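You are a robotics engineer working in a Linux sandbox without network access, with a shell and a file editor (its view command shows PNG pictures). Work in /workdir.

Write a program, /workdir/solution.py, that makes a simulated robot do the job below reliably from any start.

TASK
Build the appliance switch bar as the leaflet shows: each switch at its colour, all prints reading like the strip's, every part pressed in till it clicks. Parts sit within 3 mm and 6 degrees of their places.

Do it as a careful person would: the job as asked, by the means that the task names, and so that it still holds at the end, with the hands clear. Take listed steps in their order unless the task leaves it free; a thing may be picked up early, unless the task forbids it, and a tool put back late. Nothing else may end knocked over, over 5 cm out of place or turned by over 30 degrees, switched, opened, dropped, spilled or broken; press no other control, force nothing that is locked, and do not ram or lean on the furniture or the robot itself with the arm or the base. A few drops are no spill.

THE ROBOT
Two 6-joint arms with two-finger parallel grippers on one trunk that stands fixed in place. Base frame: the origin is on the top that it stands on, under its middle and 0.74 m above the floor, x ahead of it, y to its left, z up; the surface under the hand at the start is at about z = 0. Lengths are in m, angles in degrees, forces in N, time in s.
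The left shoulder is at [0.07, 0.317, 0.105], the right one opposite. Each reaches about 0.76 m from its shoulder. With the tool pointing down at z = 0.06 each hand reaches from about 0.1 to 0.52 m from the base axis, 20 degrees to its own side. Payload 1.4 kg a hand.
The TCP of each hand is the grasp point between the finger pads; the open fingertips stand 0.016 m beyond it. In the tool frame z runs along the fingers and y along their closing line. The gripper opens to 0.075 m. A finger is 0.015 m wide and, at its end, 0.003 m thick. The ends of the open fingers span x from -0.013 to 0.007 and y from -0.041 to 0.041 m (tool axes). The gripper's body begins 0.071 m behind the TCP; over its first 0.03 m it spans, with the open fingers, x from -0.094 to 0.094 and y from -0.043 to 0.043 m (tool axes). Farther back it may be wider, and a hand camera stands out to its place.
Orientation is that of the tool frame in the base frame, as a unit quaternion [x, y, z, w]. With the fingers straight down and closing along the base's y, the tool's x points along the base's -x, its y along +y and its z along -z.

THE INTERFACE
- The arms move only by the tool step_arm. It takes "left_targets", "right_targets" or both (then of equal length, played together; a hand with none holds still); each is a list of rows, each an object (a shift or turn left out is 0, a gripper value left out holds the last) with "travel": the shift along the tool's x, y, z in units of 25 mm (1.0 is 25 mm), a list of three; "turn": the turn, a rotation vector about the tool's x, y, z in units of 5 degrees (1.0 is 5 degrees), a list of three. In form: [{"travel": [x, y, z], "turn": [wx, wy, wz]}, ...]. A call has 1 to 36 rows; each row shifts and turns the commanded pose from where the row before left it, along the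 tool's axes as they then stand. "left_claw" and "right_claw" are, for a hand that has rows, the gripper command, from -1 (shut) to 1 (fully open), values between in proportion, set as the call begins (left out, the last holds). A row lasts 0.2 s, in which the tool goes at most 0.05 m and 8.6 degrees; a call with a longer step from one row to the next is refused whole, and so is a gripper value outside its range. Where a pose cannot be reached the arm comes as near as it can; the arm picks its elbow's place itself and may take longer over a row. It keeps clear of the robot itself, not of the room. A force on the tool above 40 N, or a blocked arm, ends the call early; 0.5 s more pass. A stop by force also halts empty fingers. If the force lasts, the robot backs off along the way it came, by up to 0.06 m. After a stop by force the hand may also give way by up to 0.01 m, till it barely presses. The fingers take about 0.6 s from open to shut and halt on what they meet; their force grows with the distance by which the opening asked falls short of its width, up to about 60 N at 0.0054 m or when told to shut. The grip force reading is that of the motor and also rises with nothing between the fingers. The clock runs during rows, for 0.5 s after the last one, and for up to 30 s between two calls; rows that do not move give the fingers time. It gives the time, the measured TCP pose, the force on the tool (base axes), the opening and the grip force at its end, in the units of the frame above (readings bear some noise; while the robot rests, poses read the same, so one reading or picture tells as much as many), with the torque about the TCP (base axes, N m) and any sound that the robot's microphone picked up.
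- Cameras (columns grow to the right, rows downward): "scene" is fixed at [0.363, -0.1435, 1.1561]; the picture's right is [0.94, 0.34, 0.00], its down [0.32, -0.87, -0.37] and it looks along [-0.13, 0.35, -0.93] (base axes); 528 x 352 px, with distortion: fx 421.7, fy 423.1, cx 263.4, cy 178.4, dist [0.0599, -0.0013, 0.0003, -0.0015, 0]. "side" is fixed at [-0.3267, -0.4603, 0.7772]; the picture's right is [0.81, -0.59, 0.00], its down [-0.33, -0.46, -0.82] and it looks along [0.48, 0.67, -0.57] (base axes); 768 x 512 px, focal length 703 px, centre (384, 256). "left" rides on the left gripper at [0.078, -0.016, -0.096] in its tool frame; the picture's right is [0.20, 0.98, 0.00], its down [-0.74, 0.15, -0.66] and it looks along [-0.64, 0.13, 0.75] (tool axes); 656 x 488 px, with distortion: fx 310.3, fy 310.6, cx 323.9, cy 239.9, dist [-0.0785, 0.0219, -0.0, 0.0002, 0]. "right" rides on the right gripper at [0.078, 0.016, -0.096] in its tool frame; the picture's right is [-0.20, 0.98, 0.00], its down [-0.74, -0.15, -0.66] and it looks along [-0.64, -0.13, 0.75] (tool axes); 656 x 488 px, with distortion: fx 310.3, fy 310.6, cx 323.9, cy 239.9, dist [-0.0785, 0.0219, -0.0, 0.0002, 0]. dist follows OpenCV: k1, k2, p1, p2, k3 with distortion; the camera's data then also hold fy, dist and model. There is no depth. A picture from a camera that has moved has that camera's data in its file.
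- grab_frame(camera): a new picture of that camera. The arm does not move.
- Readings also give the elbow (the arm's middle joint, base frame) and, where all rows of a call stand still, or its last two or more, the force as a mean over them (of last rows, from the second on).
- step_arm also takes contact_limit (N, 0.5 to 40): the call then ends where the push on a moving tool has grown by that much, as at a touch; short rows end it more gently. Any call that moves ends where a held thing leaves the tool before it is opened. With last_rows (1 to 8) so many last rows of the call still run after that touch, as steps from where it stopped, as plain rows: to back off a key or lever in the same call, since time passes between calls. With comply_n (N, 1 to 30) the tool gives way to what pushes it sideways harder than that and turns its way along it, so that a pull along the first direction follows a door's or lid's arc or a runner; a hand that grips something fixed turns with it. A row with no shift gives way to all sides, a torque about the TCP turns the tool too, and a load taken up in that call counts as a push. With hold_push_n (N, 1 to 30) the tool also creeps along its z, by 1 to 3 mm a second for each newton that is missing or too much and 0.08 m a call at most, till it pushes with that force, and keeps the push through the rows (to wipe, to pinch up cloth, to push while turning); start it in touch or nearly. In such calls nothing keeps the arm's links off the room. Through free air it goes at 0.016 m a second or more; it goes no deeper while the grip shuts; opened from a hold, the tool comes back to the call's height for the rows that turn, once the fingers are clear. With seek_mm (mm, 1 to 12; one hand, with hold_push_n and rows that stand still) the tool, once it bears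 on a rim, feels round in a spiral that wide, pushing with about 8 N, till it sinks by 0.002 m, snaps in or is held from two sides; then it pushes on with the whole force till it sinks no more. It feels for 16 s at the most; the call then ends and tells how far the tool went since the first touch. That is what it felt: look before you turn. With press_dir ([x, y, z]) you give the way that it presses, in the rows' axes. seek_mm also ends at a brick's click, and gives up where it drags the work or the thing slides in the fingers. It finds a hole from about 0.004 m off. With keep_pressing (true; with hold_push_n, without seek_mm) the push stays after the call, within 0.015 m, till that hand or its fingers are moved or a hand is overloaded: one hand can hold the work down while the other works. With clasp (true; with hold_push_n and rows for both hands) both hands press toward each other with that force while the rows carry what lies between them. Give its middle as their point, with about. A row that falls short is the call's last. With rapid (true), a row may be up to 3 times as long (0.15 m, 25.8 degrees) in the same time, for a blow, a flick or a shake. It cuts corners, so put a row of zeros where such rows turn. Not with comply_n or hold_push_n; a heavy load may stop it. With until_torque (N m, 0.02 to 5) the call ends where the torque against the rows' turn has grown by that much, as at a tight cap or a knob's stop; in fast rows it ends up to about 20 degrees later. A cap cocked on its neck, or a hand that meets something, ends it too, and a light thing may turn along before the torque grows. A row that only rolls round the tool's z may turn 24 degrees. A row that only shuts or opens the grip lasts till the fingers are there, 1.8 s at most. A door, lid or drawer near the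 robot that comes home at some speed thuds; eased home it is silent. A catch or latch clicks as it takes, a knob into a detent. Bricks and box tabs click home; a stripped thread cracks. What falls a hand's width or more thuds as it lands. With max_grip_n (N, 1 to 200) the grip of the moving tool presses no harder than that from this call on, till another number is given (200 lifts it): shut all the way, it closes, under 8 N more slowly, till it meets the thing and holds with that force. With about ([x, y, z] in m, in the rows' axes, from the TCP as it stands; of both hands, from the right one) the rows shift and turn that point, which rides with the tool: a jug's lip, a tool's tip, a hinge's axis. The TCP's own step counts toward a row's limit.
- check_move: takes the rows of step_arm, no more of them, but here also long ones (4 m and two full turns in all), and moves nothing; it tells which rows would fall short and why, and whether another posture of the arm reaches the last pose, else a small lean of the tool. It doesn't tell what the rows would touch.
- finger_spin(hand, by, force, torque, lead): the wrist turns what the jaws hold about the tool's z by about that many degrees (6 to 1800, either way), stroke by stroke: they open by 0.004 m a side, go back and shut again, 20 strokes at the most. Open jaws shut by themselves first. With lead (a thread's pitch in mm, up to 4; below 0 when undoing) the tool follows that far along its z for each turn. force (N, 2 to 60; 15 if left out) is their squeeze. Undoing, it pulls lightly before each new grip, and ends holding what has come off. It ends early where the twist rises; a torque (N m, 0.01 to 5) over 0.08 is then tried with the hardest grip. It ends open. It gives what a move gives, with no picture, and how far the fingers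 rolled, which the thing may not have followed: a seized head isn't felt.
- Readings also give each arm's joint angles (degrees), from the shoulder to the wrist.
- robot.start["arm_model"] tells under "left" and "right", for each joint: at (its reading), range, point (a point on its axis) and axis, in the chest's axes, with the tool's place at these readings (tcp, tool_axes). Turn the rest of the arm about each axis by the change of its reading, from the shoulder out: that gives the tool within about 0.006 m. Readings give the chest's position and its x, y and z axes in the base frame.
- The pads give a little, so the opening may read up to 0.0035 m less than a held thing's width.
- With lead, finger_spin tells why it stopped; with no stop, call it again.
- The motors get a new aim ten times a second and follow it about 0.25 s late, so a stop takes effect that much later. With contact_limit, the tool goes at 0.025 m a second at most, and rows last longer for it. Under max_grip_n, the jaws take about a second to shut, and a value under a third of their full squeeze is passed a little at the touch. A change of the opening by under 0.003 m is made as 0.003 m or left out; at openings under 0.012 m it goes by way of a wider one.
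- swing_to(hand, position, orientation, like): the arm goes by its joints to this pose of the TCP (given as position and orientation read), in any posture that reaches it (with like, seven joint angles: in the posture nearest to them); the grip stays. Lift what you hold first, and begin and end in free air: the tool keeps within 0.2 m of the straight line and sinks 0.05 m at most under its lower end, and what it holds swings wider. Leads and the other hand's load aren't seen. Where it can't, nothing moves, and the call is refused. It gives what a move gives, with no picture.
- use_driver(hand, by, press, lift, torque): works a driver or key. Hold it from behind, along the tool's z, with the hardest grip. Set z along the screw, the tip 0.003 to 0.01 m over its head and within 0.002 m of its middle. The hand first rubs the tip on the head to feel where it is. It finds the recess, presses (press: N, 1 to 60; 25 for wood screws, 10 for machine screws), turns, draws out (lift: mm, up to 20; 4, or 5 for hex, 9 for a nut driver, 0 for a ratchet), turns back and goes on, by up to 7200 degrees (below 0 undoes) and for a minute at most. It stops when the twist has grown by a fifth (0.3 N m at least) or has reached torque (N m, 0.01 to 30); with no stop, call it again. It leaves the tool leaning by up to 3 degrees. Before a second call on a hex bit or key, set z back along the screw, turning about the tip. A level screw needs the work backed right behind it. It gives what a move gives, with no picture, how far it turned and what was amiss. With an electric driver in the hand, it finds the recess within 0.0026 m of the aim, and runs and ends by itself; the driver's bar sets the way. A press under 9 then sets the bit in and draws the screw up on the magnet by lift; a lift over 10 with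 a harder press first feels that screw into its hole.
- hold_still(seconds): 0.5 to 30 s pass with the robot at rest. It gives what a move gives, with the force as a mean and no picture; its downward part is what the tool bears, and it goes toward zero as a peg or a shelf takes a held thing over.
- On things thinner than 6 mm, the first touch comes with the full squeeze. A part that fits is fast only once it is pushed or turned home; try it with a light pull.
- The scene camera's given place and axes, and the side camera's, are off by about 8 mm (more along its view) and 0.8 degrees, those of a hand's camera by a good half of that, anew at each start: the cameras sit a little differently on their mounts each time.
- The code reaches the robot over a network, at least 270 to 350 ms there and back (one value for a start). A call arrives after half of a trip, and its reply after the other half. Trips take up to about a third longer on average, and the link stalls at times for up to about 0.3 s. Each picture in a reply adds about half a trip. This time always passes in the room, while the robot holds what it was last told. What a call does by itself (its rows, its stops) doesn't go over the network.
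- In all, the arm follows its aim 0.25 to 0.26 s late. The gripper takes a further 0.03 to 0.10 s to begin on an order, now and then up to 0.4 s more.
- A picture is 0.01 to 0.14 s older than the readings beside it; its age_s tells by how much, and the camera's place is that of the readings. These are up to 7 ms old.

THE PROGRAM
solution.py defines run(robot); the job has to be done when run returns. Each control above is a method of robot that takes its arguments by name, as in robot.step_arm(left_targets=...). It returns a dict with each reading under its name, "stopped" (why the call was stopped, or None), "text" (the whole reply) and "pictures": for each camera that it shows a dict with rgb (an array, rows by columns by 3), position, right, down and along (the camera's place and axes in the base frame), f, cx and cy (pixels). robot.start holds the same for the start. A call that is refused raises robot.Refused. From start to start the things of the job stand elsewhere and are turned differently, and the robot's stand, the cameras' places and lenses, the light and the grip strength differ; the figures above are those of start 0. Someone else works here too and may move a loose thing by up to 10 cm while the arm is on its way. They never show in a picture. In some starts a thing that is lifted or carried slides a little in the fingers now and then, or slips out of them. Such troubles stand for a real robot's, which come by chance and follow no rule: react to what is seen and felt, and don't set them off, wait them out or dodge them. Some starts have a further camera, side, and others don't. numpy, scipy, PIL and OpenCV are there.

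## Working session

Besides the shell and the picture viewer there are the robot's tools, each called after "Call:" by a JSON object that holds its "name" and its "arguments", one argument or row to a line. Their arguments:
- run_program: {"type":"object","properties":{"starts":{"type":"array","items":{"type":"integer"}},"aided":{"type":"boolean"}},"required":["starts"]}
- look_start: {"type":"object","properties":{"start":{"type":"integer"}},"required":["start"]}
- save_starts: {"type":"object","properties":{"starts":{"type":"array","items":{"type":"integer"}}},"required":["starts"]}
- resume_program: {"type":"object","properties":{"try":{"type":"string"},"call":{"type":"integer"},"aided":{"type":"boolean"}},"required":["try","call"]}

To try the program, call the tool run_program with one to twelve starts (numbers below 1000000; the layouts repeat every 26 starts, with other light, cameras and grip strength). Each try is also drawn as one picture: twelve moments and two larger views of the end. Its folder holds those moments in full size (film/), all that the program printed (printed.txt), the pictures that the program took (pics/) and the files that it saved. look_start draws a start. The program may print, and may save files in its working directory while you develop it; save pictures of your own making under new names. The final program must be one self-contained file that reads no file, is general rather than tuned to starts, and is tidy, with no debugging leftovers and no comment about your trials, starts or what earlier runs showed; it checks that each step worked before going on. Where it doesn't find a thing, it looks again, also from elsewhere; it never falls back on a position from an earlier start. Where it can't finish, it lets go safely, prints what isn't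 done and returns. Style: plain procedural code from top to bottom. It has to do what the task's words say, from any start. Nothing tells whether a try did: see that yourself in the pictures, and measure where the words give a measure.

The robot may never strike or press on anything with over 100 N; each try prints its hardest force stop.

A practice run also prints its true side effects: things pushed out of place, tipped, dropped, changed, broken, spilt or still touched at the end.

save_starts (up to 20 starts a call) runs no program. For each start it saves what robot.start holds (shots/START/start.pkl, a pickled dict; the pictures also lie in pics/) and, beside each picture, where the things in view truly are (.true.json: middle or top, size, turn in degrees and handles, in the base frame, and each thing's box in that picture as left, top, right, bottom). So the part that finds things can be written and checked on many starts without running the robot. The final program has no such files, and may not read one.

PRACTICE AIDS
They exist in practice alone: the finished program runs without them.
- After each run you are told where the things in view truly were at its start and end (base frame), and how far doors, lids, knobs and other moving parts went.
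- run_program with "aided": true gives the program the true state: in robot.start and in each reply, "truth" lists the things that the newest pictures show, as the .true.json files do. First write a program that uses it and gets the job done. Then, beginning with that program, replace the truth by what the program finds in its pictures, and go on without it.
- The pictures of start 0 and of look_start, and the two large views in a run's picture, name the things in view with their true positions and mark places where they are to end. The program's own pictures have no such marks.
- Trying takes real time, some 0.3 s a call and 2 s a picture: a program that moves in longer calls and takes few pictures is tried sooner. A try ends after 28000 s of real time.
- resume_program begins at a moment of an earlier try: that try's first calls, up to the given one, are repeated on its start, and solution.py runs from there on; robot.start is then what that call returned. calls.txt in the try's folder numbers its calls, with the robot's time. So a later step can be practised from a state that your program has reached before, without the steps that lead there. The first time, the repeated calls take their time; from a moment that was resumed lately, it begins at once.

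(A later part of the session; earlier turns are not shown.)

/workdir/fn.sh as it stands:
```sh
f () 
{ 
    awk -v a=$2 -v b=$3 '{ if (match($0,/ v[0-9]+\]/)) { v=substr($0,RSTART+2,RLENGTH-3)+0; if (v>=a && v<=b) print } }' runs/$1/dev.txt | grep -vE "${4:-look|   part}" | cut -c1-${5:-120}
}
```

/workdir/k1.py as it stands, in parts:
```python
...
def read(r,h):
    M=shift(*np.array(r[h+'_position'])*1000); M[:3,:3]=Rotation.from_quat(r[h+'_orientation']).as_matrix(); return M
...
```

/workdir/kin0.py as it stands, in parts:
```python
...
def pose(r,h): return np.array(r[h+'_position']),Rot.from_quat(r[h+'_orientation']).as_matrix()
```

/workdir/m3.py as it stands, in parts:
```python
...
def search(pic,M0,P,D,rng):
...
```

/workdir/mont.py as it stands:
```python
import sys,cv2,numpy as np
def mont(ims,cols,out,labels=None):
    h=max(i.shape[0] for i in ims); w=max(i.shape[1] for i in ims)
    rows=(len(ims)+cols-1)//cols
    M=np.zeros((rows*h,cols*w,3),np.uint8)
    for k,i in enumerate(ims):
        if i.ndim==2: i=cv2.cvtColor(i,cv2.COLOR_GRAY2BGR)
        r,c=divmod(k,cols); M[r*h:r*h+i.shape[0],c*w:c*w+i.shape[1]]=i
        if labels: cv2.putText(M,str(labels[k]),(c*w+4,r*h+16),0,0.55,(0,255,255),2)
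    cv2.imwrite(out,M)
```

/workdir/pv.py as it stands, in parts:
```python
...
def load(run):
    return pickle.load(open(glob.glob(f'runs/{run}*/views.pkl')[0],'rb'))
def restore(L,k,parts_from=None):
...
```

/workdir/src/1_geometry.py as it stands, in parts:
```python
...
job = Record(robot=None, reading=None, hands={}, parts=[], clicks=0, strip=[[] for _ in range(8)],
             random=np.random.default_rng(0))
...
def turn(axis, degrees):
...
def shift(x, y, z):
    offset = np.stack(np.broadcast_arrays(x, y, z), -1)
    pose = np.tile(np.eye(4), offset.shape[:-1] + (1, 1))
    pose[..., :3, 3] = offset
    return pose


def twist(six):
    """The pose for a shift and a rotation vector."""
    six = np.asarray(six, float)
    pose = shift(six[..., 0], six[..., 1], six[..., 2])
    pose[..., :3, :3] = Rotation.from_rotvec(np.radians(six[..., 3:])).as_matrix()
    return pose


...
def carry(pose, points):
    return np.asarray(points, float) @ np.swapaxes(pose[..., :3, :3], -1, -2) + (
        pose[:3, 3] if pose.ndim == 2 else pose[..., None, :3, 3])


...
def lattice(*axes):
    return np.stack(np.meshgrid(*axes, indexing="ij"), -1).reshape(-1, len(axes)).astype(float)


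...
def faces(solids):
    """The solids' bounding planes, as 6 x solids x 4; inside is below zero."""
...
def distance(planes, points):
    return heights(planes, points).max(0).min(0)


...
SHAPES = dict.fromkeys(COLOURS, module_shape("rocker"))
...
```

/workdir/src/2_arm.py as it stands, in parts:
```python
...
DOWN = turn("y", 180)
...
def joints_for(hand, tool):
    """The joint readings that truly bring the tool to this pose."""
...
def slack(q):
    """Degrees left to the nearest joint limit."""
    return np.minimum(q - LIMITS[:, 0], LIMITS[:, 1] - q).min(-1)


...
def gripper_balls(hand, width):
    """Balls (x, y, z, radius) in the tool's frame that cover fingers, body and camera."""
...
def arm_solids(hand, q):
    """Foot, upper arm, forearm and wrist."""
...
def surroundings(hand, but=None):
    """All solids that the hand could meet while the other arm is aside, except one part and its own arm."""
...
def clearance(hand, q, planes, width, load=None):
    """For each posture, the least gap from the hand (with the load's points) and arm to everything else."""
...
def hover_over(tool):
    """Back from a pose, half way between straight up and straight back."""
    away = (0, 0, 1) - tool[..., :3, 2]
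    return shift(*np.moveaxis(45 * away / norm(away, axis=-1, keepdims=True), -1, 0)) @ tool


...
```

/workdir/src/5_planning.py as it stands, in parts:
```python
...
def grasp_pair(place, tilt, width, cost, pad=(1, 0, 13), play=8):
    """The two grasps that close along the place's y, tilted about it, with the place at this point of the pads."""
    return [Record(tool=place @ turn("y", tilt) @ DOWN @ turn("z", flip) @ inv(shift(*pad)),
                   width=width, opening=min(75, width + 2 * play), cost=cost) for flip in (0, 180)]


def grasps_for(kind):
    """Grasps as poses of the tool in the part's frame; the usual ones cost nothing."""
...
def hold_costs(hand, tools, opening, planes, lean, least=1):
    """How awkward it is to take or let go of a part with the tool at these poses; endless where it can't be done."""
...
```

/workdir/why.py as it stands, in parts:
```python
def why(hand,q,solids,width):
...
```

```bash
cd /workdir; . ./fn.sh; f 028_start31 11 38 "look|   part|REPLY" 130 | cut -d' ' -f3- | head -90
```

```text
v11]   hold 0.84 0.87 n 83 w 24.2 [-0.4  0.1  0.3  0.2 -0.1 -0. ]
v11] PLACE grommet [60.   0.  21.8] [0. 0. 1.] True 0
v12]   hold 0.75 0.75 n 83 w 24.2 [ 0.1 -0.2 -0.  -0.  -0.2  0. ]
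v13]   line [-7.1, 1.3, 33.3, 0.1, -0.2, 0.0] True
v14]   line [-0.4, -0.4, -0.1, -0.2, -0.3, 0.0] True
v14]    enter -1 reached 5.4 [0.4 0.6] [-0.3, 0.2, 2.2]
v14]    BLOCKED
v15]   line [1.2, -0.3, 0.3, -0.3, -0.2, -0.1] True
v16]   line [0.2, 0.7, 0.2, -0.2, 0.0, -0.1] True
v17]   line [-0.4, 0.1, 0.2, -0.4, 0.3, -0.1] True
v17]    enter -1 reached 2.3 [-0.  -0.7] [-0.3, 0.6, 0.4]
v17]    BLOCKED
v18]   line [-1.5, -2.2, 1.1, -0.5, -0.1, -0.1] True
v19]   line [-0.9, -1.1, 1.1, -0.2, -0.2, -0.1] True
v20]   line [0.7, 0.3, 1.2, 0.2, -0.7, 0.1] True
v21]   line [0.3, 0.4, 1.0, 0.2, -0.6, 0.1] True
v21]    enter -1 reached 6.2 [-0.5  0. ] [-0.4, -1.0, 4.6]
v21]    BLOCKED
v21] TROUBLE the part did not go in
v21] PLACE grommet [60.   0.  21.8] [0. 0. 1.] True 0
v22]   hold 0.71 0.72 n 82 w 24.2 [ 0.4 -0.2 -0.1  0.1 -2.3  0. ]
v23]   line [-5.6, 1.1, 34.8, -0.1, -2.6, 0.1] True
v24]   line [0.1, -0.4, -0.1, -0.2, -0.0, -0.0] True
v24]    enter -1 reached 2.2 [-0.4 -0.5] [1.5, -0.9, 3.1]
v24]    BLOCKED
v25]   line [-0.9, 1.4, -1.4, -0.1, 0.2, -0.1] True
v26]   line [-0.8, 1.3, -1.2, -0.1, 0.2, -0.1] True
v27]   line [0.3, -0.0, -0.2, -0.5, -0.1, -0.1] True
v27]    enter -1 reached 6.7 [2.7 0.3] [1.1, -1.2, 2.8]
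v27]    BLOCKED
v28]   line [0.2, -1.9, 1.2, -0.9, -0.5, -0.1] True
v29]   line [-0.8, -0.8, 0.3, -0.5, -0.1, -0.1] True
v30]   line [0.4, -0.2, 0.7, -0.3, -0.5, -0.0] True
v30]    enter -1 reached 6.7 [0.4 2. ] [1.2, -1.8, 5.4]
v30]    BLOCKED
v30] TROUBLE the part did not go in
v30] PLACE grommet [ 140.  -120.     6.4] [0. 0. 1.] False 0
v31]   hold 0.87 0.85 n 82 w 24.2 [-0.  -0.2 -0.   0.  -0.2  0. ]
v31]   down [0.7 0.4 0.6] [0.0, -0.6, 0.1]
v31] PICK grommet at [ 273.2 -195.     6.6] right cost 0.0 from [-0.1 -0.   1. ] x [-1.   0.  -0.1]
v36]   refit True 0.79 grommet [-2.2 -0.2  0.8 -0.1 -0.1 -0. ]
v36]   arrive [ 0.6 -0.4 -0.6] dq [0.1 0.2 0.  0.1 0.  0.1] q [ 79. -27. 146.  50.   5.  33.] gap [9.] [-0.3, 0.9, 0.9]
v36]   grip [ 0.5 -0.4 -0.6] w 24.2 of 25.5 40.5
v37]   hold 0.60 0.62 n 73 w 24.2 [-0.6 -0.   0.4 -0.1 -0.2  0. ]
v37] PLACE grommet [60.   0.  21.8] [0. 0. 1.] True 0
v38]   hold 0.75 0.77 n 73 w 24.2 [-0.1  0.1  0.2 -0.  -0.1 -0. ]
```

```bash
cd /workdir; cat > en.py <<'EOF'
import sys,glob,re
kinds=sys.argv[1].split(',')
for d in sorted(sum((glob.glob(f'runs/{a}*') for a in sys.argv[2:]),[])):
    kind=None;out={}
    for l in open(d+'/dev.txt'):
        m=re.search(r'PLACE (\w+)',l)
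        if m: kind=m[1] if m[1] in('grommet','grid','plate') else 'mod'; cur=[]; n=0; f=None
        m=re.search(r'  line \[(.*)\]',l)
        if m: last=[float(x) for x in m[1].split(',')]; n+=1
        m=re.search(r'reached ([-\d.]+) \[\s*([-\d.]+)\s+([-\d.]+)',l)
        if m: cur.append(m[1]); dr=m[2],m[3]
        if 'SEEK' in l: cur.append('s')
        m=re.search(r'push \d+ f ([-\d.]+)',l)
        if m: f=m[1]
        m=re.search(r'FITTED \w+ (\d+) of (\d+)',l)
        if m or 'BLOCKED' in l:
            out.setdefault(kind,[]).append('%d(%.1f,%.1f)%s%s'%(n,last[0],last[1],'>'.join(cur),'B' if not m else (' f%s'%f+('' if m[1]==m[2] else '?')))); cur=[]; n=0; f=None
    for k,v in out.items():
        if k in kinds: print(d[5:],k,' | '.join(v))
EOF
python en.py grommet,grid,plate,mod 028
```

```text
028_start31 grommet 2(-0.4,-0.4)5.4B | 3(-0.4,0.1)2.3B | 4(0.3,0.4)6.2B | 2(0.1,-0.4)2.2B | 3(0.3,-0.0)6.7B | 3(0.4,-0.2)6.7B | 2(0.2,0.3)3.3B | 1(0.4,0.5)1.6 f16.2 | 2(-0.5,0.4)2.4B | 2(0.0,-0.2)2.3B | 2(-0.4,-0.3)2.3B | 3(-0.1,-0.2)2.6B | 2(-0.2,0.1)2.3B | 1(-0.3,-0.2)2.2B | 2(-0.0,-0.1)2.5B | 4(-0.4,0.2)5.2B | 3(0.3,0.2)5.1B | 2(0.2,0.4)1.9 f16.4
028_start31 grid 2(-0.2,-0.1)1.6 f10.2
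028_start31 mod 3(0.2,0.2)11.7>0.8 f13.4 | 3(-0.3,-0.2)12.8>1.1 f15.3 | 2(-0.2,-0.3)11.0>1.1 f19.1? | 2(0.3,0.5)11.7>1.2 f13.8 | 5(-0.3,-0.6)10.4>0.6 f14.6 | 5(0.4,0.7)11.6>0.8 f14.7 | 3(0.1,0.6)14.7>0.6 f12.8 | 3(0.1,-0.4)12.0>0.4 f20.7?
028_start31 plate 2(-0.6,-0.1)3.2>0.7>s f10.1
028_start40 grommet 3(0.4,-0.1)2.1B | 4(0.6,-0.0)2.2B | 1(0.1,0.2)2.3B | 3(-0.0,-0.1)2.2B | 1(-0.4,-0.2)1.8 f15.7 | 2(-0.4,-0.5)3.8B | 4(0.0,0.1)3.9B | 2(0.1,-0.2)3.5B | 2(-0.1,0.5)3.9B | 2(-0.2,0.6)4.0B | 2(0.6,0.1)6.5B | 2(0.3,-0.5)1.9 f15.4
028_start40 grid 2(-0.0,-0.4)1.9 f12.7
028_start40 mod 3(0.4,0.2)12.1>1.2 f16.4 | 3(-0.3,0.2)12.5>0.8 f14.0 | 2(0.3,0.3)13.2>1.1 f11.2 | 2(0.5,-0.3)11.8>0.6 f12.7 | 3(0.4,-0.2)11.5>0.9 f21.0? | 5(0.0,0.4)11.4>0.5 f21.0? | 3(-0.0,-0.6)12.5>0.8 f19.9? | 4(0.1,-0.2)12.9>1.3 f19.3?
028_start40 plate 3(-0.1,0.0)2.6 f13.9
028_start49 grommet 3(0.3,0.6)1.1 f13.5 | 3(0.5,0.1)1.4 f12.8
028_start49 grid 5(-0.3,-0.4)1.5 f18.0
028_start49 mod 3(-0.2,-0.6)11.5>1.3 f17.0 | 2(0.0,0.7)12.4>1.4 f15.7 | 2(-0.6,0.1)11.5>0.3 f12.9 | 2(-0.0,0.4)12.7>1.0 f16.5 | 4(-0.1,-0.2)12.1>1.0 f20.1? | 5(-0.3,-0.6)11.1>1.4 f24.2? | 2(0.1,-0.6)10.4>0.2 f18.8 | 5(0.1,0.2)11.0>1.1 f23.1?
028_start49 plate 2(0.0,-0.3)2.0 f14.5
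028_start50 grommet 3(0.3,0.5)1.5 f19.5 | 4(-0.1,0.2)1.7 f15.4
028_start50 grid 2(-0.0,-0.0)1.6 f14.8
028_start50 mod 2(0.1,0.4)12.5>1.6 f14.1
```

```bash
cd /workdir; . ./fn.sh; f 028_start49 89 92 "look|   part" 130 | cut -d' ' -f3- | head -40;  f 028_start49 109 110 "look|   part" 130 | cut -d' ' -f3- | grep -E "push|SEATED|PRESS"; f 028_start40 105 110 "   part" 170 | cut -d' ' -f3- | grep -E "PICK|arrive|TROUB|refit"; f 028_start40 142 151 "   part" 170 | cut -d' ' -f3- | grep -E "PICK|arrive|TROUB|SHOVE"
```

```text
v89]   hold 0.72 0.85 n 144 w 37.0 [-0.   0.   0.  -0.   3.6 -0.1]
v89]   line [-1.7, 0.3, -0.0, 0.2, 4.1, -0.1] True
v90]   hold 0.76 0.76 n 146 w 37.0 [-0.  -0.   0.  -0.1 -0.   0. ]
v90]   line [-0.1, -0.2, -0.1, 0.4, 0.3, 0.1] True
v90]    enter 12.2 reached 12.1 [-0.4 -0. ] [0.4, 0.6, -2.0]
v90]    enter -1 reached 1.0 [0.1 0.6] [1.7, -0.1, 2.0]
v90]    push 5 f 6.4 moved [ 2.1  0.5 -2.1]
v90]    push 10 f 10.3 moved [ 2.2  0.3 -2.4]
v90]    push 15 f 15.1 moved [ 1.6 -0.  -3. ]
v90]    push 20 f 20.1 moved [ 1.8 -0.2 -3.2]
v90]   FITTED fuse 7 of 8
v91]   SEATED fuse 7 0.88 [-0.7  0.   1.2 -0.1  2.8 -0.7]
v91] PRESS fuse 0
v92]    push 5 f 8.3 moved [1.4 0.1 1.3]
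v92]    push 10 f 10.9 moved [1. 0. 1.]
v92]    push 15 f 12.8 moved [1.3 0.2 0.6]
v92]   REPLY step_arm None | ['heard: snap'] ['heard']
v92]    push 20 f 17.8 moved [ 0.8 -0.2 -0.6]
v92] PICK fuse at [233.1   2.8  11. ] left cost 0 from [ 1.  -0.   0.1] x [-0.1  0.   1. ]
v109]   SEATED fuse 8 0.88 [0.1 0.1 1.5 0.1 0.4 0.3]
v109] PRESS fuse 0
v110]    push 5 f 7.3 moved [0.4 0.6 1.3]
v110]    push 10 f 10.1 moved [0.7 0.4 0.9]
v110]    push 15 f 13.7 moved [ 0.4 -0.  -0.3]
v105] PICK fuse at [70.  77.2 11.7] left cost 1 from [ 1.  -0.   0.3] x [-0.3  0.   1. ]
v106]   refit True 0.91 fuse [-0.5 -0.2 -0.7 -0.1 -0.6 -0.1]
v106]   arrive [ 0.2 -2.7  6.5] dq [-0.2 -0.7 -0.7  1.6  0.2 -0. ] q [-40.  13. 110.  47.  -4. -24.] gap [-0.1] [1.2, -0.4, 5.2]
v106] TROUBLE the fingers did not get round the part
v106] PICK fuse at [-180.8   48.4   11.4] left cost 12 from [ 1. -0.  0.] x [0. 1. 0.]
v107]   refit True 0.92 fuse [-0.7 -1.3 -0.1  0.3  0.3  0.3]
v107]   arrive [ 1.1 -2.2 -0.6] dq [ 0.1 -0.1  0.3  0.2  0.2  0.2] q [ 23. -11. 138.  47.   1. -77.] gap [7.8] [1.8, 0.6, 0.0]
v109] PICK fuse at [70.4 77.8 11.2] left cost 0 from [ 1.  -0.   0.1] x [-0.1  0.   1. ]
v110]   refit True 0.94 fuse [0.1 0.2 0.4 0.1 0.2 0.1]
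v110]   arrive [ 0.9 -1.9  5.7] dq [-0.3 -0.7 -0.3  0.9  0.  -0.1] q [-39.  21. 100.  57.  -0. -22.] gap [0.] [0.9, -0.7, 2.4]
v110] TROUBLE the fingers did not get round the part
v110] PICK fuse at [-329.5 -132.4   11. ] left cost 1 from [ 0.7 -0.   0.7] x [ 0.7  0.  -0.7]
v142] PICK fuse at [70.  77.4 11.3] left cost 1 from [ 1.  -0.   0.3] x [-0.3  0.   1. ]
v143]   arrive [ 1.2 -4.4  6.9] dq [-0.6 -0.9 -0.6  1.7  0.1 -0.2] q [-40.  13. 110.  47.  -4. -24.] gap [-0.] [0.9, 0.1, 4.9]
v143] TROUBLE the fingers did not get round the part
v143] SHOVE fuse [70.1 77.8 11.3] left [49.9 -3.6  0. ]
v145] PICK fuse at [115.6  73.1  10.2] left cost 0 from [ 1.  -0.   0.1] x [-0.1  0.   1. ]
v146]   arrive [ 0.4 -3.1  4.7] dq [-0.4 -0.9  0.2  0.5 -0.2 -0.3] q [-43.  26.  93.  59.   0. -38.] gap [-0.2] [-0.4, 0.5, 1.6]
v146] TROUBLE the fingers did not get round the part
v146] PICK fuse at [116.   73.   11.7] left cost 0 from [ 1.  -0.   0.1] x [-0.1  0.   1. ]
v147]   arrive [ 1.1 -2.9  4.8] dq [-0.4 -0.7 -0.1  0.6  0.1 -0.3] q [-43.  26.  93.  59.   0. -38.] gap [0.1] [0.0, 0.9, 1.9]
v147] TROUBLE the fingers did not get round the part
v147] PICK fuse at [115.9  73.1  11.7] left cost 8 from [ 1.  -0.   0.3] x [-0.3  0.   1. ]
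v148]   arrive [ 1.3 -3.9  3.7] dq [-0.4 -0.7  0.   0.5  0.4 -0.1] q [-46.  19. 102.  50.  -5. -40.] gap [-0.1] [-0.1, 0.1, 1.9]
v148] TROUBLE the fingers did not get round the part
v148] PICK fuse at [115.9  73.4  11.7] left cost 1 from [ 1.  -0.   0.3] x [-0.3  0.   1. ]
v149]   arrive [ 1.9 -3.5  6.5] dq [-0.4 -0.8 -0.5  1.1  0.5 -0. ] q [-46.  19. 102.  50.  -5. -40.] gap [0.5] [0.8, -0.8, 4.3]
v149] TROUBLE the fingers did not get round the part
v149] TROUBLE the part can't be got at
v149] PICK fuse at [115.9  73.8  11.3] right cost 1 from [ 1.  -0.   0.3] x [-0.3  0.   1. ]
v150]   arrive [ 0.4 -2.   6.3] dq [ 0.2 -0.7 -0.4  1.   0.1  0.1] q [52. 36. 76. 64.  6. 57.] gap [1.4] [-0.1, 1.4, 2.6]
v150] TROUBLE the fingers did not get round the part
v150] SHOVE fuse [115.9  73.   12.1] left [49.8  4.4  0. ]
```

```bash
cd /workdir; cat why.py; cat > t39.py <<'EOF'
exec(open("pv.py").read().split("if __name__")[0])
L=load('028_start40')
for k,qq in ((106,None),(110,None),(146,None)):
    v=restore(L,k); h=v.hand; p=min((p for p in job.parts if not p.fitted),key=lambda p:norm(p.pose[:3,3]-v.tool[:3,3]))
    g=min(grasps_for(p.kind),key=lambda g:norm(hover_over(p.pose@g.tool)-v.tool)+100*norm((p.pose@g.tool)[:3,:3]-v.tool[:3,:3]))
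    t=p.pose@g.tool; print(k,p.pose[:3,3],'tool z',t[:3,2],'y',t[:3,1],g.opening)
    pl=faces(surroundings(h,p)); b=gripper_balls(h,g.opening)
    for s in (0,.05,.1,.2,.3,.5,1):
        tt=shift(*(hover_over(t)-t)[:3,3]*s)@t; pts=carry(tt,b[:,:3]); d=distance(pl,pts)-b[:,3]; i=d.argmin(); print('  ',s,d[i].round(1),b[i],pts[i])
EOF
python t39.py
```

```text
def why(hand,q,solids,width):
    upper,fore,wrist,tool=links(hand,q); balls=gripper_balls(hand,width); hp=carry(tool,balls[:,:3])
    pts=np.r_[hp,carry(wrist,[(0,0,0),(-50,0,35),(-68,0,74)]),carry(fore,[(-60,0,z) for z in (40,110,180)]),carry(upper,[(0,0,264)])]
    rad=np.r_[balls[:,3],45,42,46,45,42,42,55]; H=heights(faces(solids),pts).max(0)-rad; s,b=np.unravel_index(H.argmin(),H.shape)
    foot=hand.stand@twist(hand.errors[12:18]); of,oa=carry(inv(foot),hp),carry(inv(upper),hp)
    tf=np.maximum(norm(of[:,:2],axis=1)-46,of[:,2]+20)-balls[:,3]; oa[:,2]-=np.clip(oa[:,2],0,264)
    ta=np.maximum(norm(oa[:,::2],axis=1)-35,np.abs(oa[:,1])-42)-balls[:,3]
    nm=lambda b: balls[b].round() if b<len(balls) else 'arm%d'%(b-len(balls))
    return 'room %.1f %s solid@%s | foot %.1f %s | arm %.1f %s'%(H.min(),nm(b),np.mean(solids[s],0).round(),tf.min(),nm(tf.argmin()),ta.min(),nm(ta.argmin()))
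106 [69.96 77.18 11.71] tool z [ 0.05  0.16 -0.99] y [-0.95  0.31 -0.  ] 54
   0 1.8 [  7.63 -30.47  12.     0.13] [95.39 56.84 15.57]
   0.05 1.6 [  7.63 -30.47  12.     0.13] [95.33 56.66 17.81]
   0.1 1.9 [  7.63 -30.47  12.     0.13] [95.27 56.48 20.05]
   0.2 2.6 [  7.6 -29.8  16.    0. ] [94.73 56.99 20.6 ]
   0.3 7.1 [  7.6 -27.   16.    0. ] [91.95 57.5  25.08]
   0.5 16.0 [  7.6 -27.   16.    0. ] [91.72 56.78 34.05]
   1 21.4 [  7.76 -33.66  -7.     0.77] [96.22 49.13 79.12]
110 [70.35 77.79 11.18] tool z [ 0.    0.01 -1.  ] y [-0.95  0.31  0.  ] 46
   0 3.8 [  7.63 -26.47  12.     0.13] [92.02 58.86 18.48]
   0.05 3.8 [  7.63 -26.47  12.     0.13] [92.02 58.84 20.73]
   0.1 4.2 [  7.6 -25.8  16.    0. ] [91.4  59.12 18.98]
   0.2 5.5 [  7.6 -25.8  16.    0. ] [91.39 59.08 23.48]
   0.3 10.0 [  7.6 -25.8  16.    0. ] [91.38 59.05 27.98]
   0.5 19.0 [  7.6 -25.8  16.    0. ] [91.36 58.99 36.98]
   1 29.4 [  7.76 -29.66  -7.     0.77] [94.86 57.16 82.47]
146 [115.61  73.07  10.23] tool z [ 0.01  0.02 -1.  ] y [-0.99  0.14 -0.01] 54
   0 2.0 [  7.66 -31.31   7.     0.3 ] [144.94  57.21  20.18]
   0.05 2.4 [  7.63 -30.47  12.     0.13] [144.15  57.43  17.43]
   0.1 2.4 [  7.63 -30.47  12.     0.13] [144.14  57.41  19.68]
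   0.2 2.7 [  7.6 -29.8  16.    0. ] [143.49  57.56  20.18]
   0.3 6.7 [  7.6 -27.   16.    0. ] [140.7   57.91  24.66]
   0.5 15.4 [ 7.6 29.8 16.   0. ] [84.42 65.77 33.37]
   1 28.0 [  7.8  -34.5  -12.     0.93] [147.77  55.98  84.19]
```

```bash
cd /workdir; cat > t40.py <<'EOF'
exec(open("pv.py").read().split("if __name__")[0]); exec(open('why.py').read())
L=load('028_start50'); v=restore(L,51); h=job.hands['left']; h.held=None
for p in job.parts: print(p.kind,p.pose[:3,3],p.fitted)
part=[p for p in job.parts if p.kind=='blue'][0]; print(part.pose,h.errors,h.stand[:3,3],len(h.barred))
skin=carry(part.pose,SHAPES[part.kind].skin); middle=(skin.min(0)+skin.max(0))/2
near=faces([*surroundings(h,part),*arm_solids(h,h.q)[:5]])
for a in range(0,360,20):
    heading=turn('z',a)[:3,0]; room=[distance(near,skin+heading*far).min() for far in (0,9,22,45)]
    o=[]
    for gap in (8,14,22):
        spot=middle+(((skin-middle)@heading).min()-gap)*heading
        angle,tilt=lattice(np.arange(0,360,15),np.arange(-50,51,10)).T
        tools=shift(*spot[:2],6)@turn('z',angle)@turn('y',tilt)@DOWN@shift(-1.3,0,-16)
        q=joints_for(h,tools); s=slack(q); ok=s>1.5
        c=hold_costs(h,tools,0,faces(surroundings(h)),56)
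        e=hold_costs(h,shift(*(gap+42)*heading)@tools,0,faces(surroundings(h,part)),56)
        o.append('%d/%d/%d'%(ok.sum(),np.isfinite(c).sum(),np.isfinite(c+e).sum()))
        if gap==14 and ok.any():
            cl=clearance(h,q[ok],faces(surroundings(h)),0); w=why(h,q[ok][cl.argmax()],surroundings(h),0)
    print(a,np.round(room),o,w)
EOF
python t40.py
```

```text
grid [ 0.   0.  48.5] True
plate [156.37 135.91  12.45] False
grommet [60.   0.  21.8] True
green [13.31  0.24 81.95] False
fuse [ -98.85 -147.37    9.55] False
module [-236.18    8.51   11.57] False
grommet [-60.    0.   21.8] True
blue [  13.21 -140.56   11.48] False
module [-188.19 -223.48   11.15] False
module [ 264.49 -140.42   11.09] False
module [ 392.77 -164.53   11.23] False
fuse [-336.27   25.64   11.76] False
[[  -0.     -1.      0.02   13.21]
 [   0.09   -0.02   -1.   -140.56]
 [   1.     -0.      0.09   11.48]
 [   0.      0.      0.      1.  ]] [  0.13  -0.05   0.11   5.22  -0.69  -3.42   0.23  -0.25   1.5   -0.17  -0.37   0.22  24.79 -12.55  -6.52  -0.69  -0.48   0.03  -1.08   0.2   -1.12  -0.14  -0.01  -0.03  -0.14   0.2   -0.05] [  -3.84 -230.01  104.8 ] 1
0 [10.  8. 10. 11.] ['165/1/0', '163/2/0', '166/1/0'] room 7.5 [ 8. -3. 16.  0.] solid@[  13. -146.   12.] | foot 22.8 [ 8.  3. 16.  0.] | arm -2.6 [  81.  -12. -104.   23.]
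20 [10. 10. 16. 19.] ['161/0/0', '163/0/0', '160/0/0'] room -0.8 [-72. -19. -44.   2.] solid@[-100. -142.   10.] | foot 9.6 [  8.  20. -44.   2.] | arm -0.5 [  45.  -10. -108.   14.]
40 [10. 13. 19. 29.] ['151/0/0', '151/0/0', '150/0/0'] room -0.5 [-72. -19. -44.   2.] solid@[ -96. -158.    9.] | foot 0.8 [8. 4. 7. 0.] | arm -14.5 [  81.  -12. -104.   23.]
60 [10. 16. 23. 23.] ['153/0/0', '152/0/0', '147/0/0'] room 1.4 [-72. -19. -44.   2.] solid@[ -96. -158.    9.] | foot -11.5 [8. 5. 2. 0.] | arm -20.1 [  81.  -12. -104.   23.]
80 [10. 19. 29. 18.] ['150/0/0', '147/0/0', '138/0/0'] room -9.2 [-79.   0. -84.  17.] solid@[-100. -142.   10.] | foot -16.0 [ 8.  3. 12.  0.] | arm -25.7 [  81.  -12. -104.   23.]
100 [10. 19. 29. 18.] ['151/0/0', '147/0/0', '140/0/0'] room -13.9 arm2 solid@[ 0.  0. 53.] | foot -14.5 [8. 4. 7. 0.] | arm -23.4 [  81.  -12. -104.   23.]
120 [10. 17. 25. 23.] ['150/0/0', '149/0/0', '151/0/0'] room -6.7 [-28.  -0. -12.   1.] solid@[  13. -130.   10.] | foot -8.5 [ 8.  3. 16.  0.] | arm -18.5 [  81.  -12. -104.   23.]
140 [10. 15. 18. 29.] ['159/0/0', '161/0/0', '158/0/0'] room -6.7 [-24.  -4.  -7.   1.] solid@[  13. -130.   10.] | foot -1.3 [  8.  20. -44.   2.] | arm -8.0 [ -2.  35. -84.  17.]
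160 [10. 13. 14. 21.] ['162/0/0', '164/0/0', '165/0/0'] room -1.6 arm2 solid@[13.  0. 94.] | foot 8.9 [ -2.  35. -84.  17.] | arm -1.3 [  45.  -10. -108.   14.]
180 [10. 10.  8.  9.] ['166/0/0', '166/0/0', '171/1/0'] room 3.9 [-89. -22. -51.   2.] solid@[ 0.  0. 53.] | foot 17.1 [ -2.  35. -84.  17.] | arm -3.4 [  81.  -12. -104.   23.]
200 [10.  7.  2. -3.] ['172/0/0', '170/0/0', '175/6/0'] room 11.2 [ 8. -3. 16.  0.] solid@[  13. -130.   10.] | foot 23.5 [ -2. -35. -84.  17.] | arm -3.0 [  81.  -12. -104.   23.]
220 [ 10.   4.  -4. -13.] ['175/6/0', '176/7/0', '178/17/0'] room 7.2 [ 8. -3. 16.  0.] solid@[  13. -130.   10.] | foot 17.2 [ -2. -35. -84.  17.] | arm 6.0 [  45.  -10. -108.   14.]
240 [ 10.   2.  -9. -23.] ['176/8/0', '179/12/0', '182/28/0'] room 7.1 [ 8. -6. -3.  1.] solid@[  13. -130.   10.] | foot 17.6 [ -2. -35. -84.  17.] | arm 7.4 [ -2. -35. -84.  17.]
260 [ 10.   1. -10. -22.] ['173/9/0', '179/13/0', '182/29/0'] room 6.5 [ 8.  6. -3.  1.] solid@[  13. -130.   10.] | foot 13.0 [ -2.  35. -84.  17.] | arm 4.2 [ -2.  35. -84.  17.]
280 [ 10.   1. -11. -22.] ['176/11/0', '177/13/0', '183/29/0'] room 6.3 [ 8.  6. -3.  1.] solid@[  13. -130.   10.] | foot 15.2 [ -2.  35. -84.  17.] | arm 6.6 [ -2.  35. -84.  17.]
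300 [ 10.   2.  -9. -18.] ['174/9/0', '175/12/0', '182/26/0'] room 6.2 [ 8.  6. -3.  1.] solid@[  13. -130.   10.] | foot 11.5 [ -2.  35. -84.  17.] | arm 2.7 [ -2.  35. -84.  17.]
320 [ 10.   4.  -4. -12.] ['175/6/0', '176/12/0', '177/10/0'] room 6.5 [ 8.  3. 16.  0.] solid@[  13. -130.   10.] | foot 11.8 [ -2.  35. -84.  17.] | arm 2.2 [ -2.  35. -84.  17.]
340 [10.  6.  2.  1.] ['173/5/0', '173/5/0', '174/7/0'] room 10.4 [ 8. -3. 16.  0.] solid@[  13. -130.   10.] | foot 16.0 [ -2.  35. -84.  17.] | arm 6.6 [  45.  -10. -108.   14.]
```

```bash
cd /workdir; cat > t41.py <<'EOF'
exec(open("pv.py").read().split("if __name__")[0])
for r,bar in (('028_start50',(285,310)),('028_start40',(235,160)),('028_start31',(285,110)),('028_start49',(285,310))):
    L=load(r)
    for k in (4,12,30,len(L)-1):
        h=L[k]['hands']['left']; print(r,k,'true foot',(bar[1]-h.foot[1,3],h.foot[0,3]-bar[0],h.foot[2,3]),'est',(h.stand@twist(h.errors[12:18]))[:3,3],np.sqrt(np.diag(h.doubt))[12:15],h.errors[:6],h.errors[6:12])
EOF
python t41.py | sed 's/np.float64//g'
```

```text
028_start50 4 true foot ((10.199999999999989), (-225.0), (104.80000000000001)) est [   9.09 -207.69  101.15] [1.41 1.39 2.64] [ 0.18 -0.12 -0.02  4.36 -0.37 -3.  ] [-0.09  0.38  1.47 -0.2   0.07 -0.01]
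028_start50 12 true foot ((10.199999999999989), (-225.0), (104.80000000000001)) est [  10.48 -205.66   99.26] [0.51 0.51 1.83] [ 0.26 -0.18 -0.02  4.99 -0.78 -2.83] [ 0.18  0.04  1.82 -0.16 -0.45  0.22]
028_start50 30 true foot ((10.199999999999989), (-225.0), (104.80000000000001)) est [   9.05 -205.7    98.49] [0.29 0.35 1.49] [ 0.21  0.19  0.13  4.62 -0.62 -3.13] [-0.16  0.03  1.88 -0.   -0.37  0.29]
028_start50 51 true foot ((10.199999999999989), (-225.0), (104.80000000000001)) est [   8.88 -205.3    98.28] [0.21 0.23 1.34] [ 0.13 -0.05  0.11  5.22 -0.69 -3.42] [ 0.23 -0.25  1.5  -0.17 -0.37  0.22]
028_start40 4 true foot ((-140.2), (-175.0), (105.0)) est [-140.44 -171.09  102.63] [1.29 1.25 2.76] [-0.14  0.41 -0.26  1.19  0.47  2.19] [-0.1   0.08  0.75 -0.04  0.28  0.24]
028_start40 12 true foot ((-140.2), (-175.0), (105.0)) est [-139.25 -169.07  101.02] [0.56 0.5  2.36] [-0.1   0.45 -0.21  1.6   0.59  2.31] [ 0.24 -0.07  0.86 -0.03 -0.51  0.29]
028_start40 30 true foot ((-140.2), (-175.0), (105.0)) est [-139.4  -169.03  101.32] [0.46 0.35 1.9 ] [-0.14  0.41 -0.25  1.74  0.76  2.41] [ 0.45  0.01  1.26 -0.12 -0.63  0.16]
028_start40 171 true foot ((-140.2), (-175.0), (105.0)) est [-139.2  -168.95  100.36] [0.16 0.13 0.82] [-0.21  0.42 -0.28  2.    0.71  2.31] [ 0.44 -0.14  1.95 -0.03 -0.5  -0.03]
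028_start31 4 true foot ((-189.89999999999998), (-225.0), (104.80000000000001)) est [-190.46 -221.71  101.89] [1.24 1.5  3.26] [ 0.06  0.18 -0.13  1.04 -0.24 -1.4 ] [ 0.03  0.06  1.13 -0.2  -0.    0.01]
028_start31 12 true foot ((-189.89999999999998), (-225.0), (104.80000000000001)) est [-191.25 -221.01  103.  ] [0.78 0.94 2.28] [-0.    0.2   0.02  0.83 -0.25 -1.58] [ 0.12  0.17  1.38 -0.16  0.    0.08]
028_start31 30 true foot ((-189.89999999999998), (-225.0), (104.80000000000001)) est [-191.24 -220.85  103.73] [0.73 0.86 1.88] [-0.01  0.19  0.22  0.78 -0.24 -1.58] [ 0.18  0.07  1.51 -0.15 -0.04  0.06]
028_start31 185 true foot ((-189.89999999999998), (-225.0), (104.80000000000001)) est [-191.16 -219.77  103.03] [0.18 0.14 0.84] [-0.01  0.57  0.34  0.83 -0.31 -1.71] [ 0.26 -0.09  1.55 -0.03 -0.57  0.05]
028_start49 4 true foot ((9.900000000000034), (-225.0), (105.1)) est [  12.87 -221.59  102.68] [1.06 1.15 3.47] [-0.31  0.16 -0.02  0.92 -1.41  1.91] [ 0.07 -0.07  1.01 -0.13  0.11  0.05]
028_start49 12 true foot ((9.900000000000034), (-225.0), (105.1)) est [  13.28 -220.64  101.92] [0.71 0.67 2.78] [-0.32  0.31 -0.18  1.1  -1.57  1.86] [ 0.2   0.    1.35 -0.19 -0.4   0.17]
028_start49 30 true foot ((9.900000000000034), (-225.0), (105.1)) est [  13.37 -219.85  102.55] [0.32 0.37 1.65] [-0.31  0.25  0.17  0.98 -1.66  1.83] [ 0.28  0.12  1.46 -0.13 -0.51  0.23]
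028_start49 136 true foot ((9.900000000000034), (-225.0), (105.1)) est [  13.22 -220.04  102.47] [0.15 0.13 1.23] [-0.33  0.26  0.36  1.03 -1.74  1.67] [ 0.3  -0.15  2.15 -0.19 -0.35  0.24]
```

```bash
cd /workdir; sed -i "s/h=job.hands\['left'\]; h.held=None/job.hands['left'].held=None; h=job.hands['right']; print(h.calibrated,h.aside,h.stand[:3,3],job.hands['left'].aside)/; s/^for p in job.parts: print.*//; s/range(0,360,20)/range(120,260,20)/" t40.py; python t40.py
```

```text
True [  0. -15. 100.  80.   0.   0.] [ 596.14 -234.27  104.8 ] [ 75. -15. 100.  80.   0.   0.]
[[  -0.     -1.      0.02   13.21]
 [   0.09   -0.02   -1.   -140.56]
 [   1.     -0.      0.09   11.48]
 [   0.      0.      0.      1.  ]] [ 0.16 -0.11  0.17  0.03  1.44 -3.03  0.47  0.45  0.27 -0.07 -0.17  0.2  10.36 -9.82  1.06 -0.18 -0.75  0.33 -0.37  0.08 -0.15 -0.01 -0.08 -0.02 -0.29 -0.63 -0.27] [ 596.14 -234.27  104.8 ] 1
120 [10. 17. 25. 23.] ['25/0/0', '26/0/0', '30/0/0'] room -13.9 [-89.  22. -51.   2.] solid@[   0. -203.   96.] | foot 420.6 [ -44.    0. -180.   42.] | arm 220.3 [ -44.    0. -180.   42.]
140 [10. 15. 18. 29.] ['26/0/0', '29/0/0', '34/0/0'] room -5.3 [-89.  22. -51.   2.] solid@[   0. -203.   96.] | foot 412.2 [ -44.    0. -180.   42.] | arm 220.9 [ -44.    0. -180.   42.]
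160 [10. 13. 14. 21.] ['27/0/0', '32/0/0', '34/0/0'] room -2.2 [-91.  23. -60.   3.] solid@[   0. -203.   96.] | foot 355.0 [ -44.    0. -180.   42.] | arm 233.2 [ -44.    0. -180.   42.]
180 [10. 10.  8.  9.] ['26/0/0', '28/0/0', '33/0/0'] room -3.7 [ 82.  13. -92.  23.] solid@[0. 0. 9.] | foot 419.4 [ 82.  13. -92.  23.] | arm 204.5 [ -44.    0. -180.   42.]
200 [10.  7.  2. -3.] ['25/0/0', '27/1/0', '30/2/0'] room 1.0 [-79.  35. -84.  17.] solid@[   0. -203.   96.] | foot 377.0 [ 82.  13. -92.  23.] | arm 223.2 [ -44.    0. -180.   42.]
220 [ 10.   4.  -4. -13.] ['25/2/0', '26/5/0', '27/7/0'] room 5.3 [-13.   3.   7.   0.] solid@[  13. -130.   10.] | foot 383.4 [ 82.  13. -92.  23.] | arm 210.6 [ -44.    0. -180.   42.]
240 [ 10.   2.  -9. -23.] ['21/5/0', '22/6/0', '23/6/0'] room 10.0 [ 8.  3. 12.  0.] solid@[  13. -130.   10.] | foot 394.9 [ 82.  13. -92.  23.] | arm 207.4 [ -44.    0. -180.   42.]
```

```bash
cd /workdir; cat > t42.py <<'EOF'
exec(open("pv.py").read().split("if __name__")[0]); exec(open('why.py').read())
L=load('028_start50'); v=restore(L,51); job.hands['left'].held=None
part=[p for p in job.parts if p.kind=='blue'][0]
for h in job.hands.values():
  pl=faces(surroundings(h,part))
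  for z in (-10,-13,-16,-19):
    for x in (2,6):
      o=[]
      for tilt in range(84,150,6):
        g=grasp_pair(shift(x,0,z),tilt,32.9,0,play=4); T=np.array([part.pose@a.tool for a in g]); q=joints_for(h,T); qa=joints_for(h,hover_over(T))
        c=np.minimum(clearance(h,q,pl,41),clearance(h,qa,pl,41)-2); s=np.minimum(slack(q),slack(qa)+1); k=np.argmax(np.minimum(c,s))
        o.append('%3.0f/%-3.0f'%(c[k],s[k]) if s[k]>-9 else '   -   ')
        if tilt==120 and z==-16 and x==6 and s[k]>-9: w=why(h,q[k],surroundings(h,part),41),q[k].round(),why(h,qa[k],surroundings(h,part),41)
      print(h.name[0],z,x,' '.join(o))
  print(w); break
EOF
python t42.py
```

```text
l -10 2 -38/17  -39/17  -35/16  -26/15  -20/14  -30/12  -39/10  -43/8   -50/6   -43/4   -39/2  
l -10 6 -38/16  -39/16  -33/15  -24/14  -16/13  -27/11  -38/9   -47/7   -50/5   -42/3   -39/1  
l -13 2 -38/18  -39/17  -32/16  -23/15  -20/14  -31/12  -42/10  -43/8   -50/6   -43/4   -39/2  
l -13 6 -38/17  -39/16  -31/15  -22/14  -18/13  -27/11  -38/9   -47/7   -50/5   -42/3   -39/1  
l -16 2 -38/18  -39/18  -30/17  -21/15  -21/14  -31/12  -43/10  -42/8   -50/6   -44/4   -39/1  
l -16 6 -38/17  -38/17  -29/16  -20/14  -21/13  -27/11  -39/9   -46/7   -50/5   -42/3   -39/0  
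l -19 2 -39/19  -38/18  -28/17  -19/16  -23/14  -31/12  -43/10  -42/8   -50/6   -44/3   -40/1  
l -19 6 -39/18  -36/17  -26/16  -20/15  -24/13  -27/11  -39/9   -46/7   -50/5   -41/2   -38/0  
('room -38.6 [ -44.    0. -120.   42.] solid@[13.  0. 94.] | foot 29.1 [ 8. 20. 16.  0.] | arm -6.1 [  81.  -12. -104.   23.]', array([ -0.,  11., 133.,  67.,   1.,   2.]), 'room -17.5 [-79.   0. -84.  17.] solid@[13.  0. 87.] | foot 42.7 [ 8. 20. 16.  0.] | arm 5.5 [  81.  -12. -104.   23.]')
```

```bash
cd /workdir; sed -i "s/^part=\[p for p in job.parts if p.kind=='blue'\]\[0\]/[p for p in job.parts if p.kind=='green'][0].pose=shift(13,0,56.7); part=[p for p in job.parts if p.kind=='blue'][0]/" t42.py t40.py; python t42.py; sed -i "s/h=job.hands\['right'\]/h=job.hands['left']/; s/range(120,260,20)/(0,20,160,180,200,340)/" t40.py; python t40.py | tail -6
```

```text
l -10 2 -38/17  -39/17  -35/16  -26/15  -17/14  -18/12  -24/10  -29/8   -42/6   -43/4   -49/2  
l -10 6 -38/16  -39/16  -33/15  -24/14  -16/13  -22/11  -24/9   -25/7   -38/5   -45/3   -50/1  
l -13 2 -38/18  -39/17  -32/16  -23/15  -16/14  -18/12  -25/10  -29/8   -43/6   -43/4   -49/2  
l -13 6 -38/17  -39/16  -31/15  -22/14  -14/13  -22/11  -24/9   -25/7   -39/5   -45/3   -48/1  
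l -16 2 -38/18  -39/18  -30/17  -21/15  -18/14  -18/12  -25/10  -30/8   -43/6   -44/4   -46/1  
l -16 6 -38/17  -38/17  -29/16  -20/14  -14/13  -22/11  -25/9   -26/7   -39/5   -45/3   -45/0  
l -19 2 -39/19  -38/18  -28/17  -19/16  -18/14  -18/12  -25/10  -30/8   -43/6   -44/3   -43/1  
l -19 6 -39/18  -36/17  -26/16  -18/15  -14/13  -21/11  -25/9   -26/7   -39/5   -44/2   -42/0  
('room -24.7 [-79.   0. -84.  17.] solid@[13.  0. 46.] | foot 29.1 [ 8. 20. 16.  0.] | arm -6.1 [  81.  -12. -104.   23.]', array([ -0.,  11., 133.,  67.,   1.,   2.]), 'room -0.2 [-89.  43. -51.   2.] solid@[ 0.  0. 53.] | foot 42.7 [ 8. 20. 16.  0.] | arm 5.5 [  81.  -12. -104.   23.]')
0 [10.  8. 10. 11.] ['165/1/0', '163/2/0', '166/1/0'] room 7.5 [ 8. -3. 16.  0.] solid@[  13. -146.   12.] | foot 22.8 [ 8.  3. 16.  0.] | arm -2.6 [  81.  -12. -104.   23.]
20 [10. 10. 16. 19.] ['161/0/0', '163/0/0', '160/0/0'] room -0.8 [-72. -19. -44.   2.] solid@[-100. -142.   10.] | foot 9.6 [  8.  20. -44.   2.] | arm -0.5 [  45.  -10. -108.   14.]
160 [10. 13. 14. 21.] ['162/0/0', '164/0/0', '165/0/0'] room -1.5 [-79. -35. -84.  17.] solid@[ 0.  0. 53.] | foot 8.9 [ -2.  35. -84.  17.] | arm -1.3 [  45.  -10. -108.   14.]
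180 [10. 10.  8.  9.] ['166/0/0', '166/0/0', '171/2/0'] room 0.8 [-21.   4.  -3.   1.] solid@[  13. -130.   10.] | foot 8.1 [ -2.  35. -84.  17.] | arm -2.2 [ -2.  35. -84.  17.]
200 [10.  7.  2. -3.] ['172/0/0', '170/1/0', '175/7/0'] room 11.2 [ 8. -3. 16.  0.] solid@[  13. -130.   10.] | foot 23.5 [ -2. -35. -84.  17.] | arm -3.0 [  81.  -12. -104.   23.]
340 [10.  6.  2.  1.] ['173/5/0', '173/5/0', '174/7/0'] room 10.4 [ 8. -3. 16.  0.] solid@[  13. -130.   10.] | foot 16.0 [ -2.  35. -84.  17.] | arm 6.6 [  45.  -10. -108.   14.]
```

```bash
cd /workdir; cat > t43.py <<'EOF'
exec(open("pv.py").read().split("if __name__")[0]); exec(open('why.py').read())
L=load('028_start50'); v=restore(L,51); job.hands['left'].held=None
[p for p in job.parts if p.kind=='green'][0].pose=shift(13,0,56.7); part=[p for p in job.parts if p.kind=='blue'][0]
rng=np.random.default_rng(0); n=6000
lean=np.degrees(np.arccos(rng.uniform(np.cos(np.radians(60)),1,n))); az=rng.uniform(0,360,n)
R=turn('z',az)@turn('y',lean)@turn('z',rng.uniform(0,360,n))@DOWN@shift(-1.3,0,-16)
for h in job.hands.values():
  pl=faces(surroundings(h,part)); print(h.name,'  x',np.arange(-35,70,15))
  for y in (-120,-130,-140,-150,-160):
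    o=[]
    for x in np.arange(-35,70,15):
        T=shift(x,y,10)@R; q=joints_for(h,T); ok=slack(q)>1.5; c=clearance(h,q[ok],pl,0); k=c.argmax()
        o.append('%4d %2.0f'%((c>1).sum(),c.max()))
    print(y,' | '.join(o))
EOF
python t43.py
```

```text
left   x [-35 -20  -5  10  25  40  55]
-120  508 10 |  447  9 |  397  9 |  400  9 |  446  9 |  493  9 |  558 10
-130  471  9 |  394  9 |  329  9 |  346  9 |  390  9 |  432  9 |  505  9
-140  437  9 |  315  9 |  246  9 |  247  9 |  318  9 |  396  9 |  463  9
-150  390  9 |  261  9 |  170  9 |  163  7 |  247  9 |  355  9 |  440  9
-160  349  9 |  200  6 |    0 -0 |    0 -3 |    0 -0 |  274  7 |  380  9
right   x [-35 -20  -5  10  25  40  55]
-120   11  5 |   24  6 |   43  6 |   76  7 |  115  8 |  167  8 |  232  8
-130   11  5 |   18  6 |   36  6 |   65  7 |  116  8 |  171  9 |  223  9
-140    5  5 |   13  6 |   33  7 |   57  8 |  107  8 |  169  9 |  210  9
-150    5  5 |   11  5 |   32  7 |   51  8 |  101  8 |  161  9 |  208  9
-160    3  3 |    0  1 |    1  1 |    3  1 |    4  2 |  161  7 |  209  9
```

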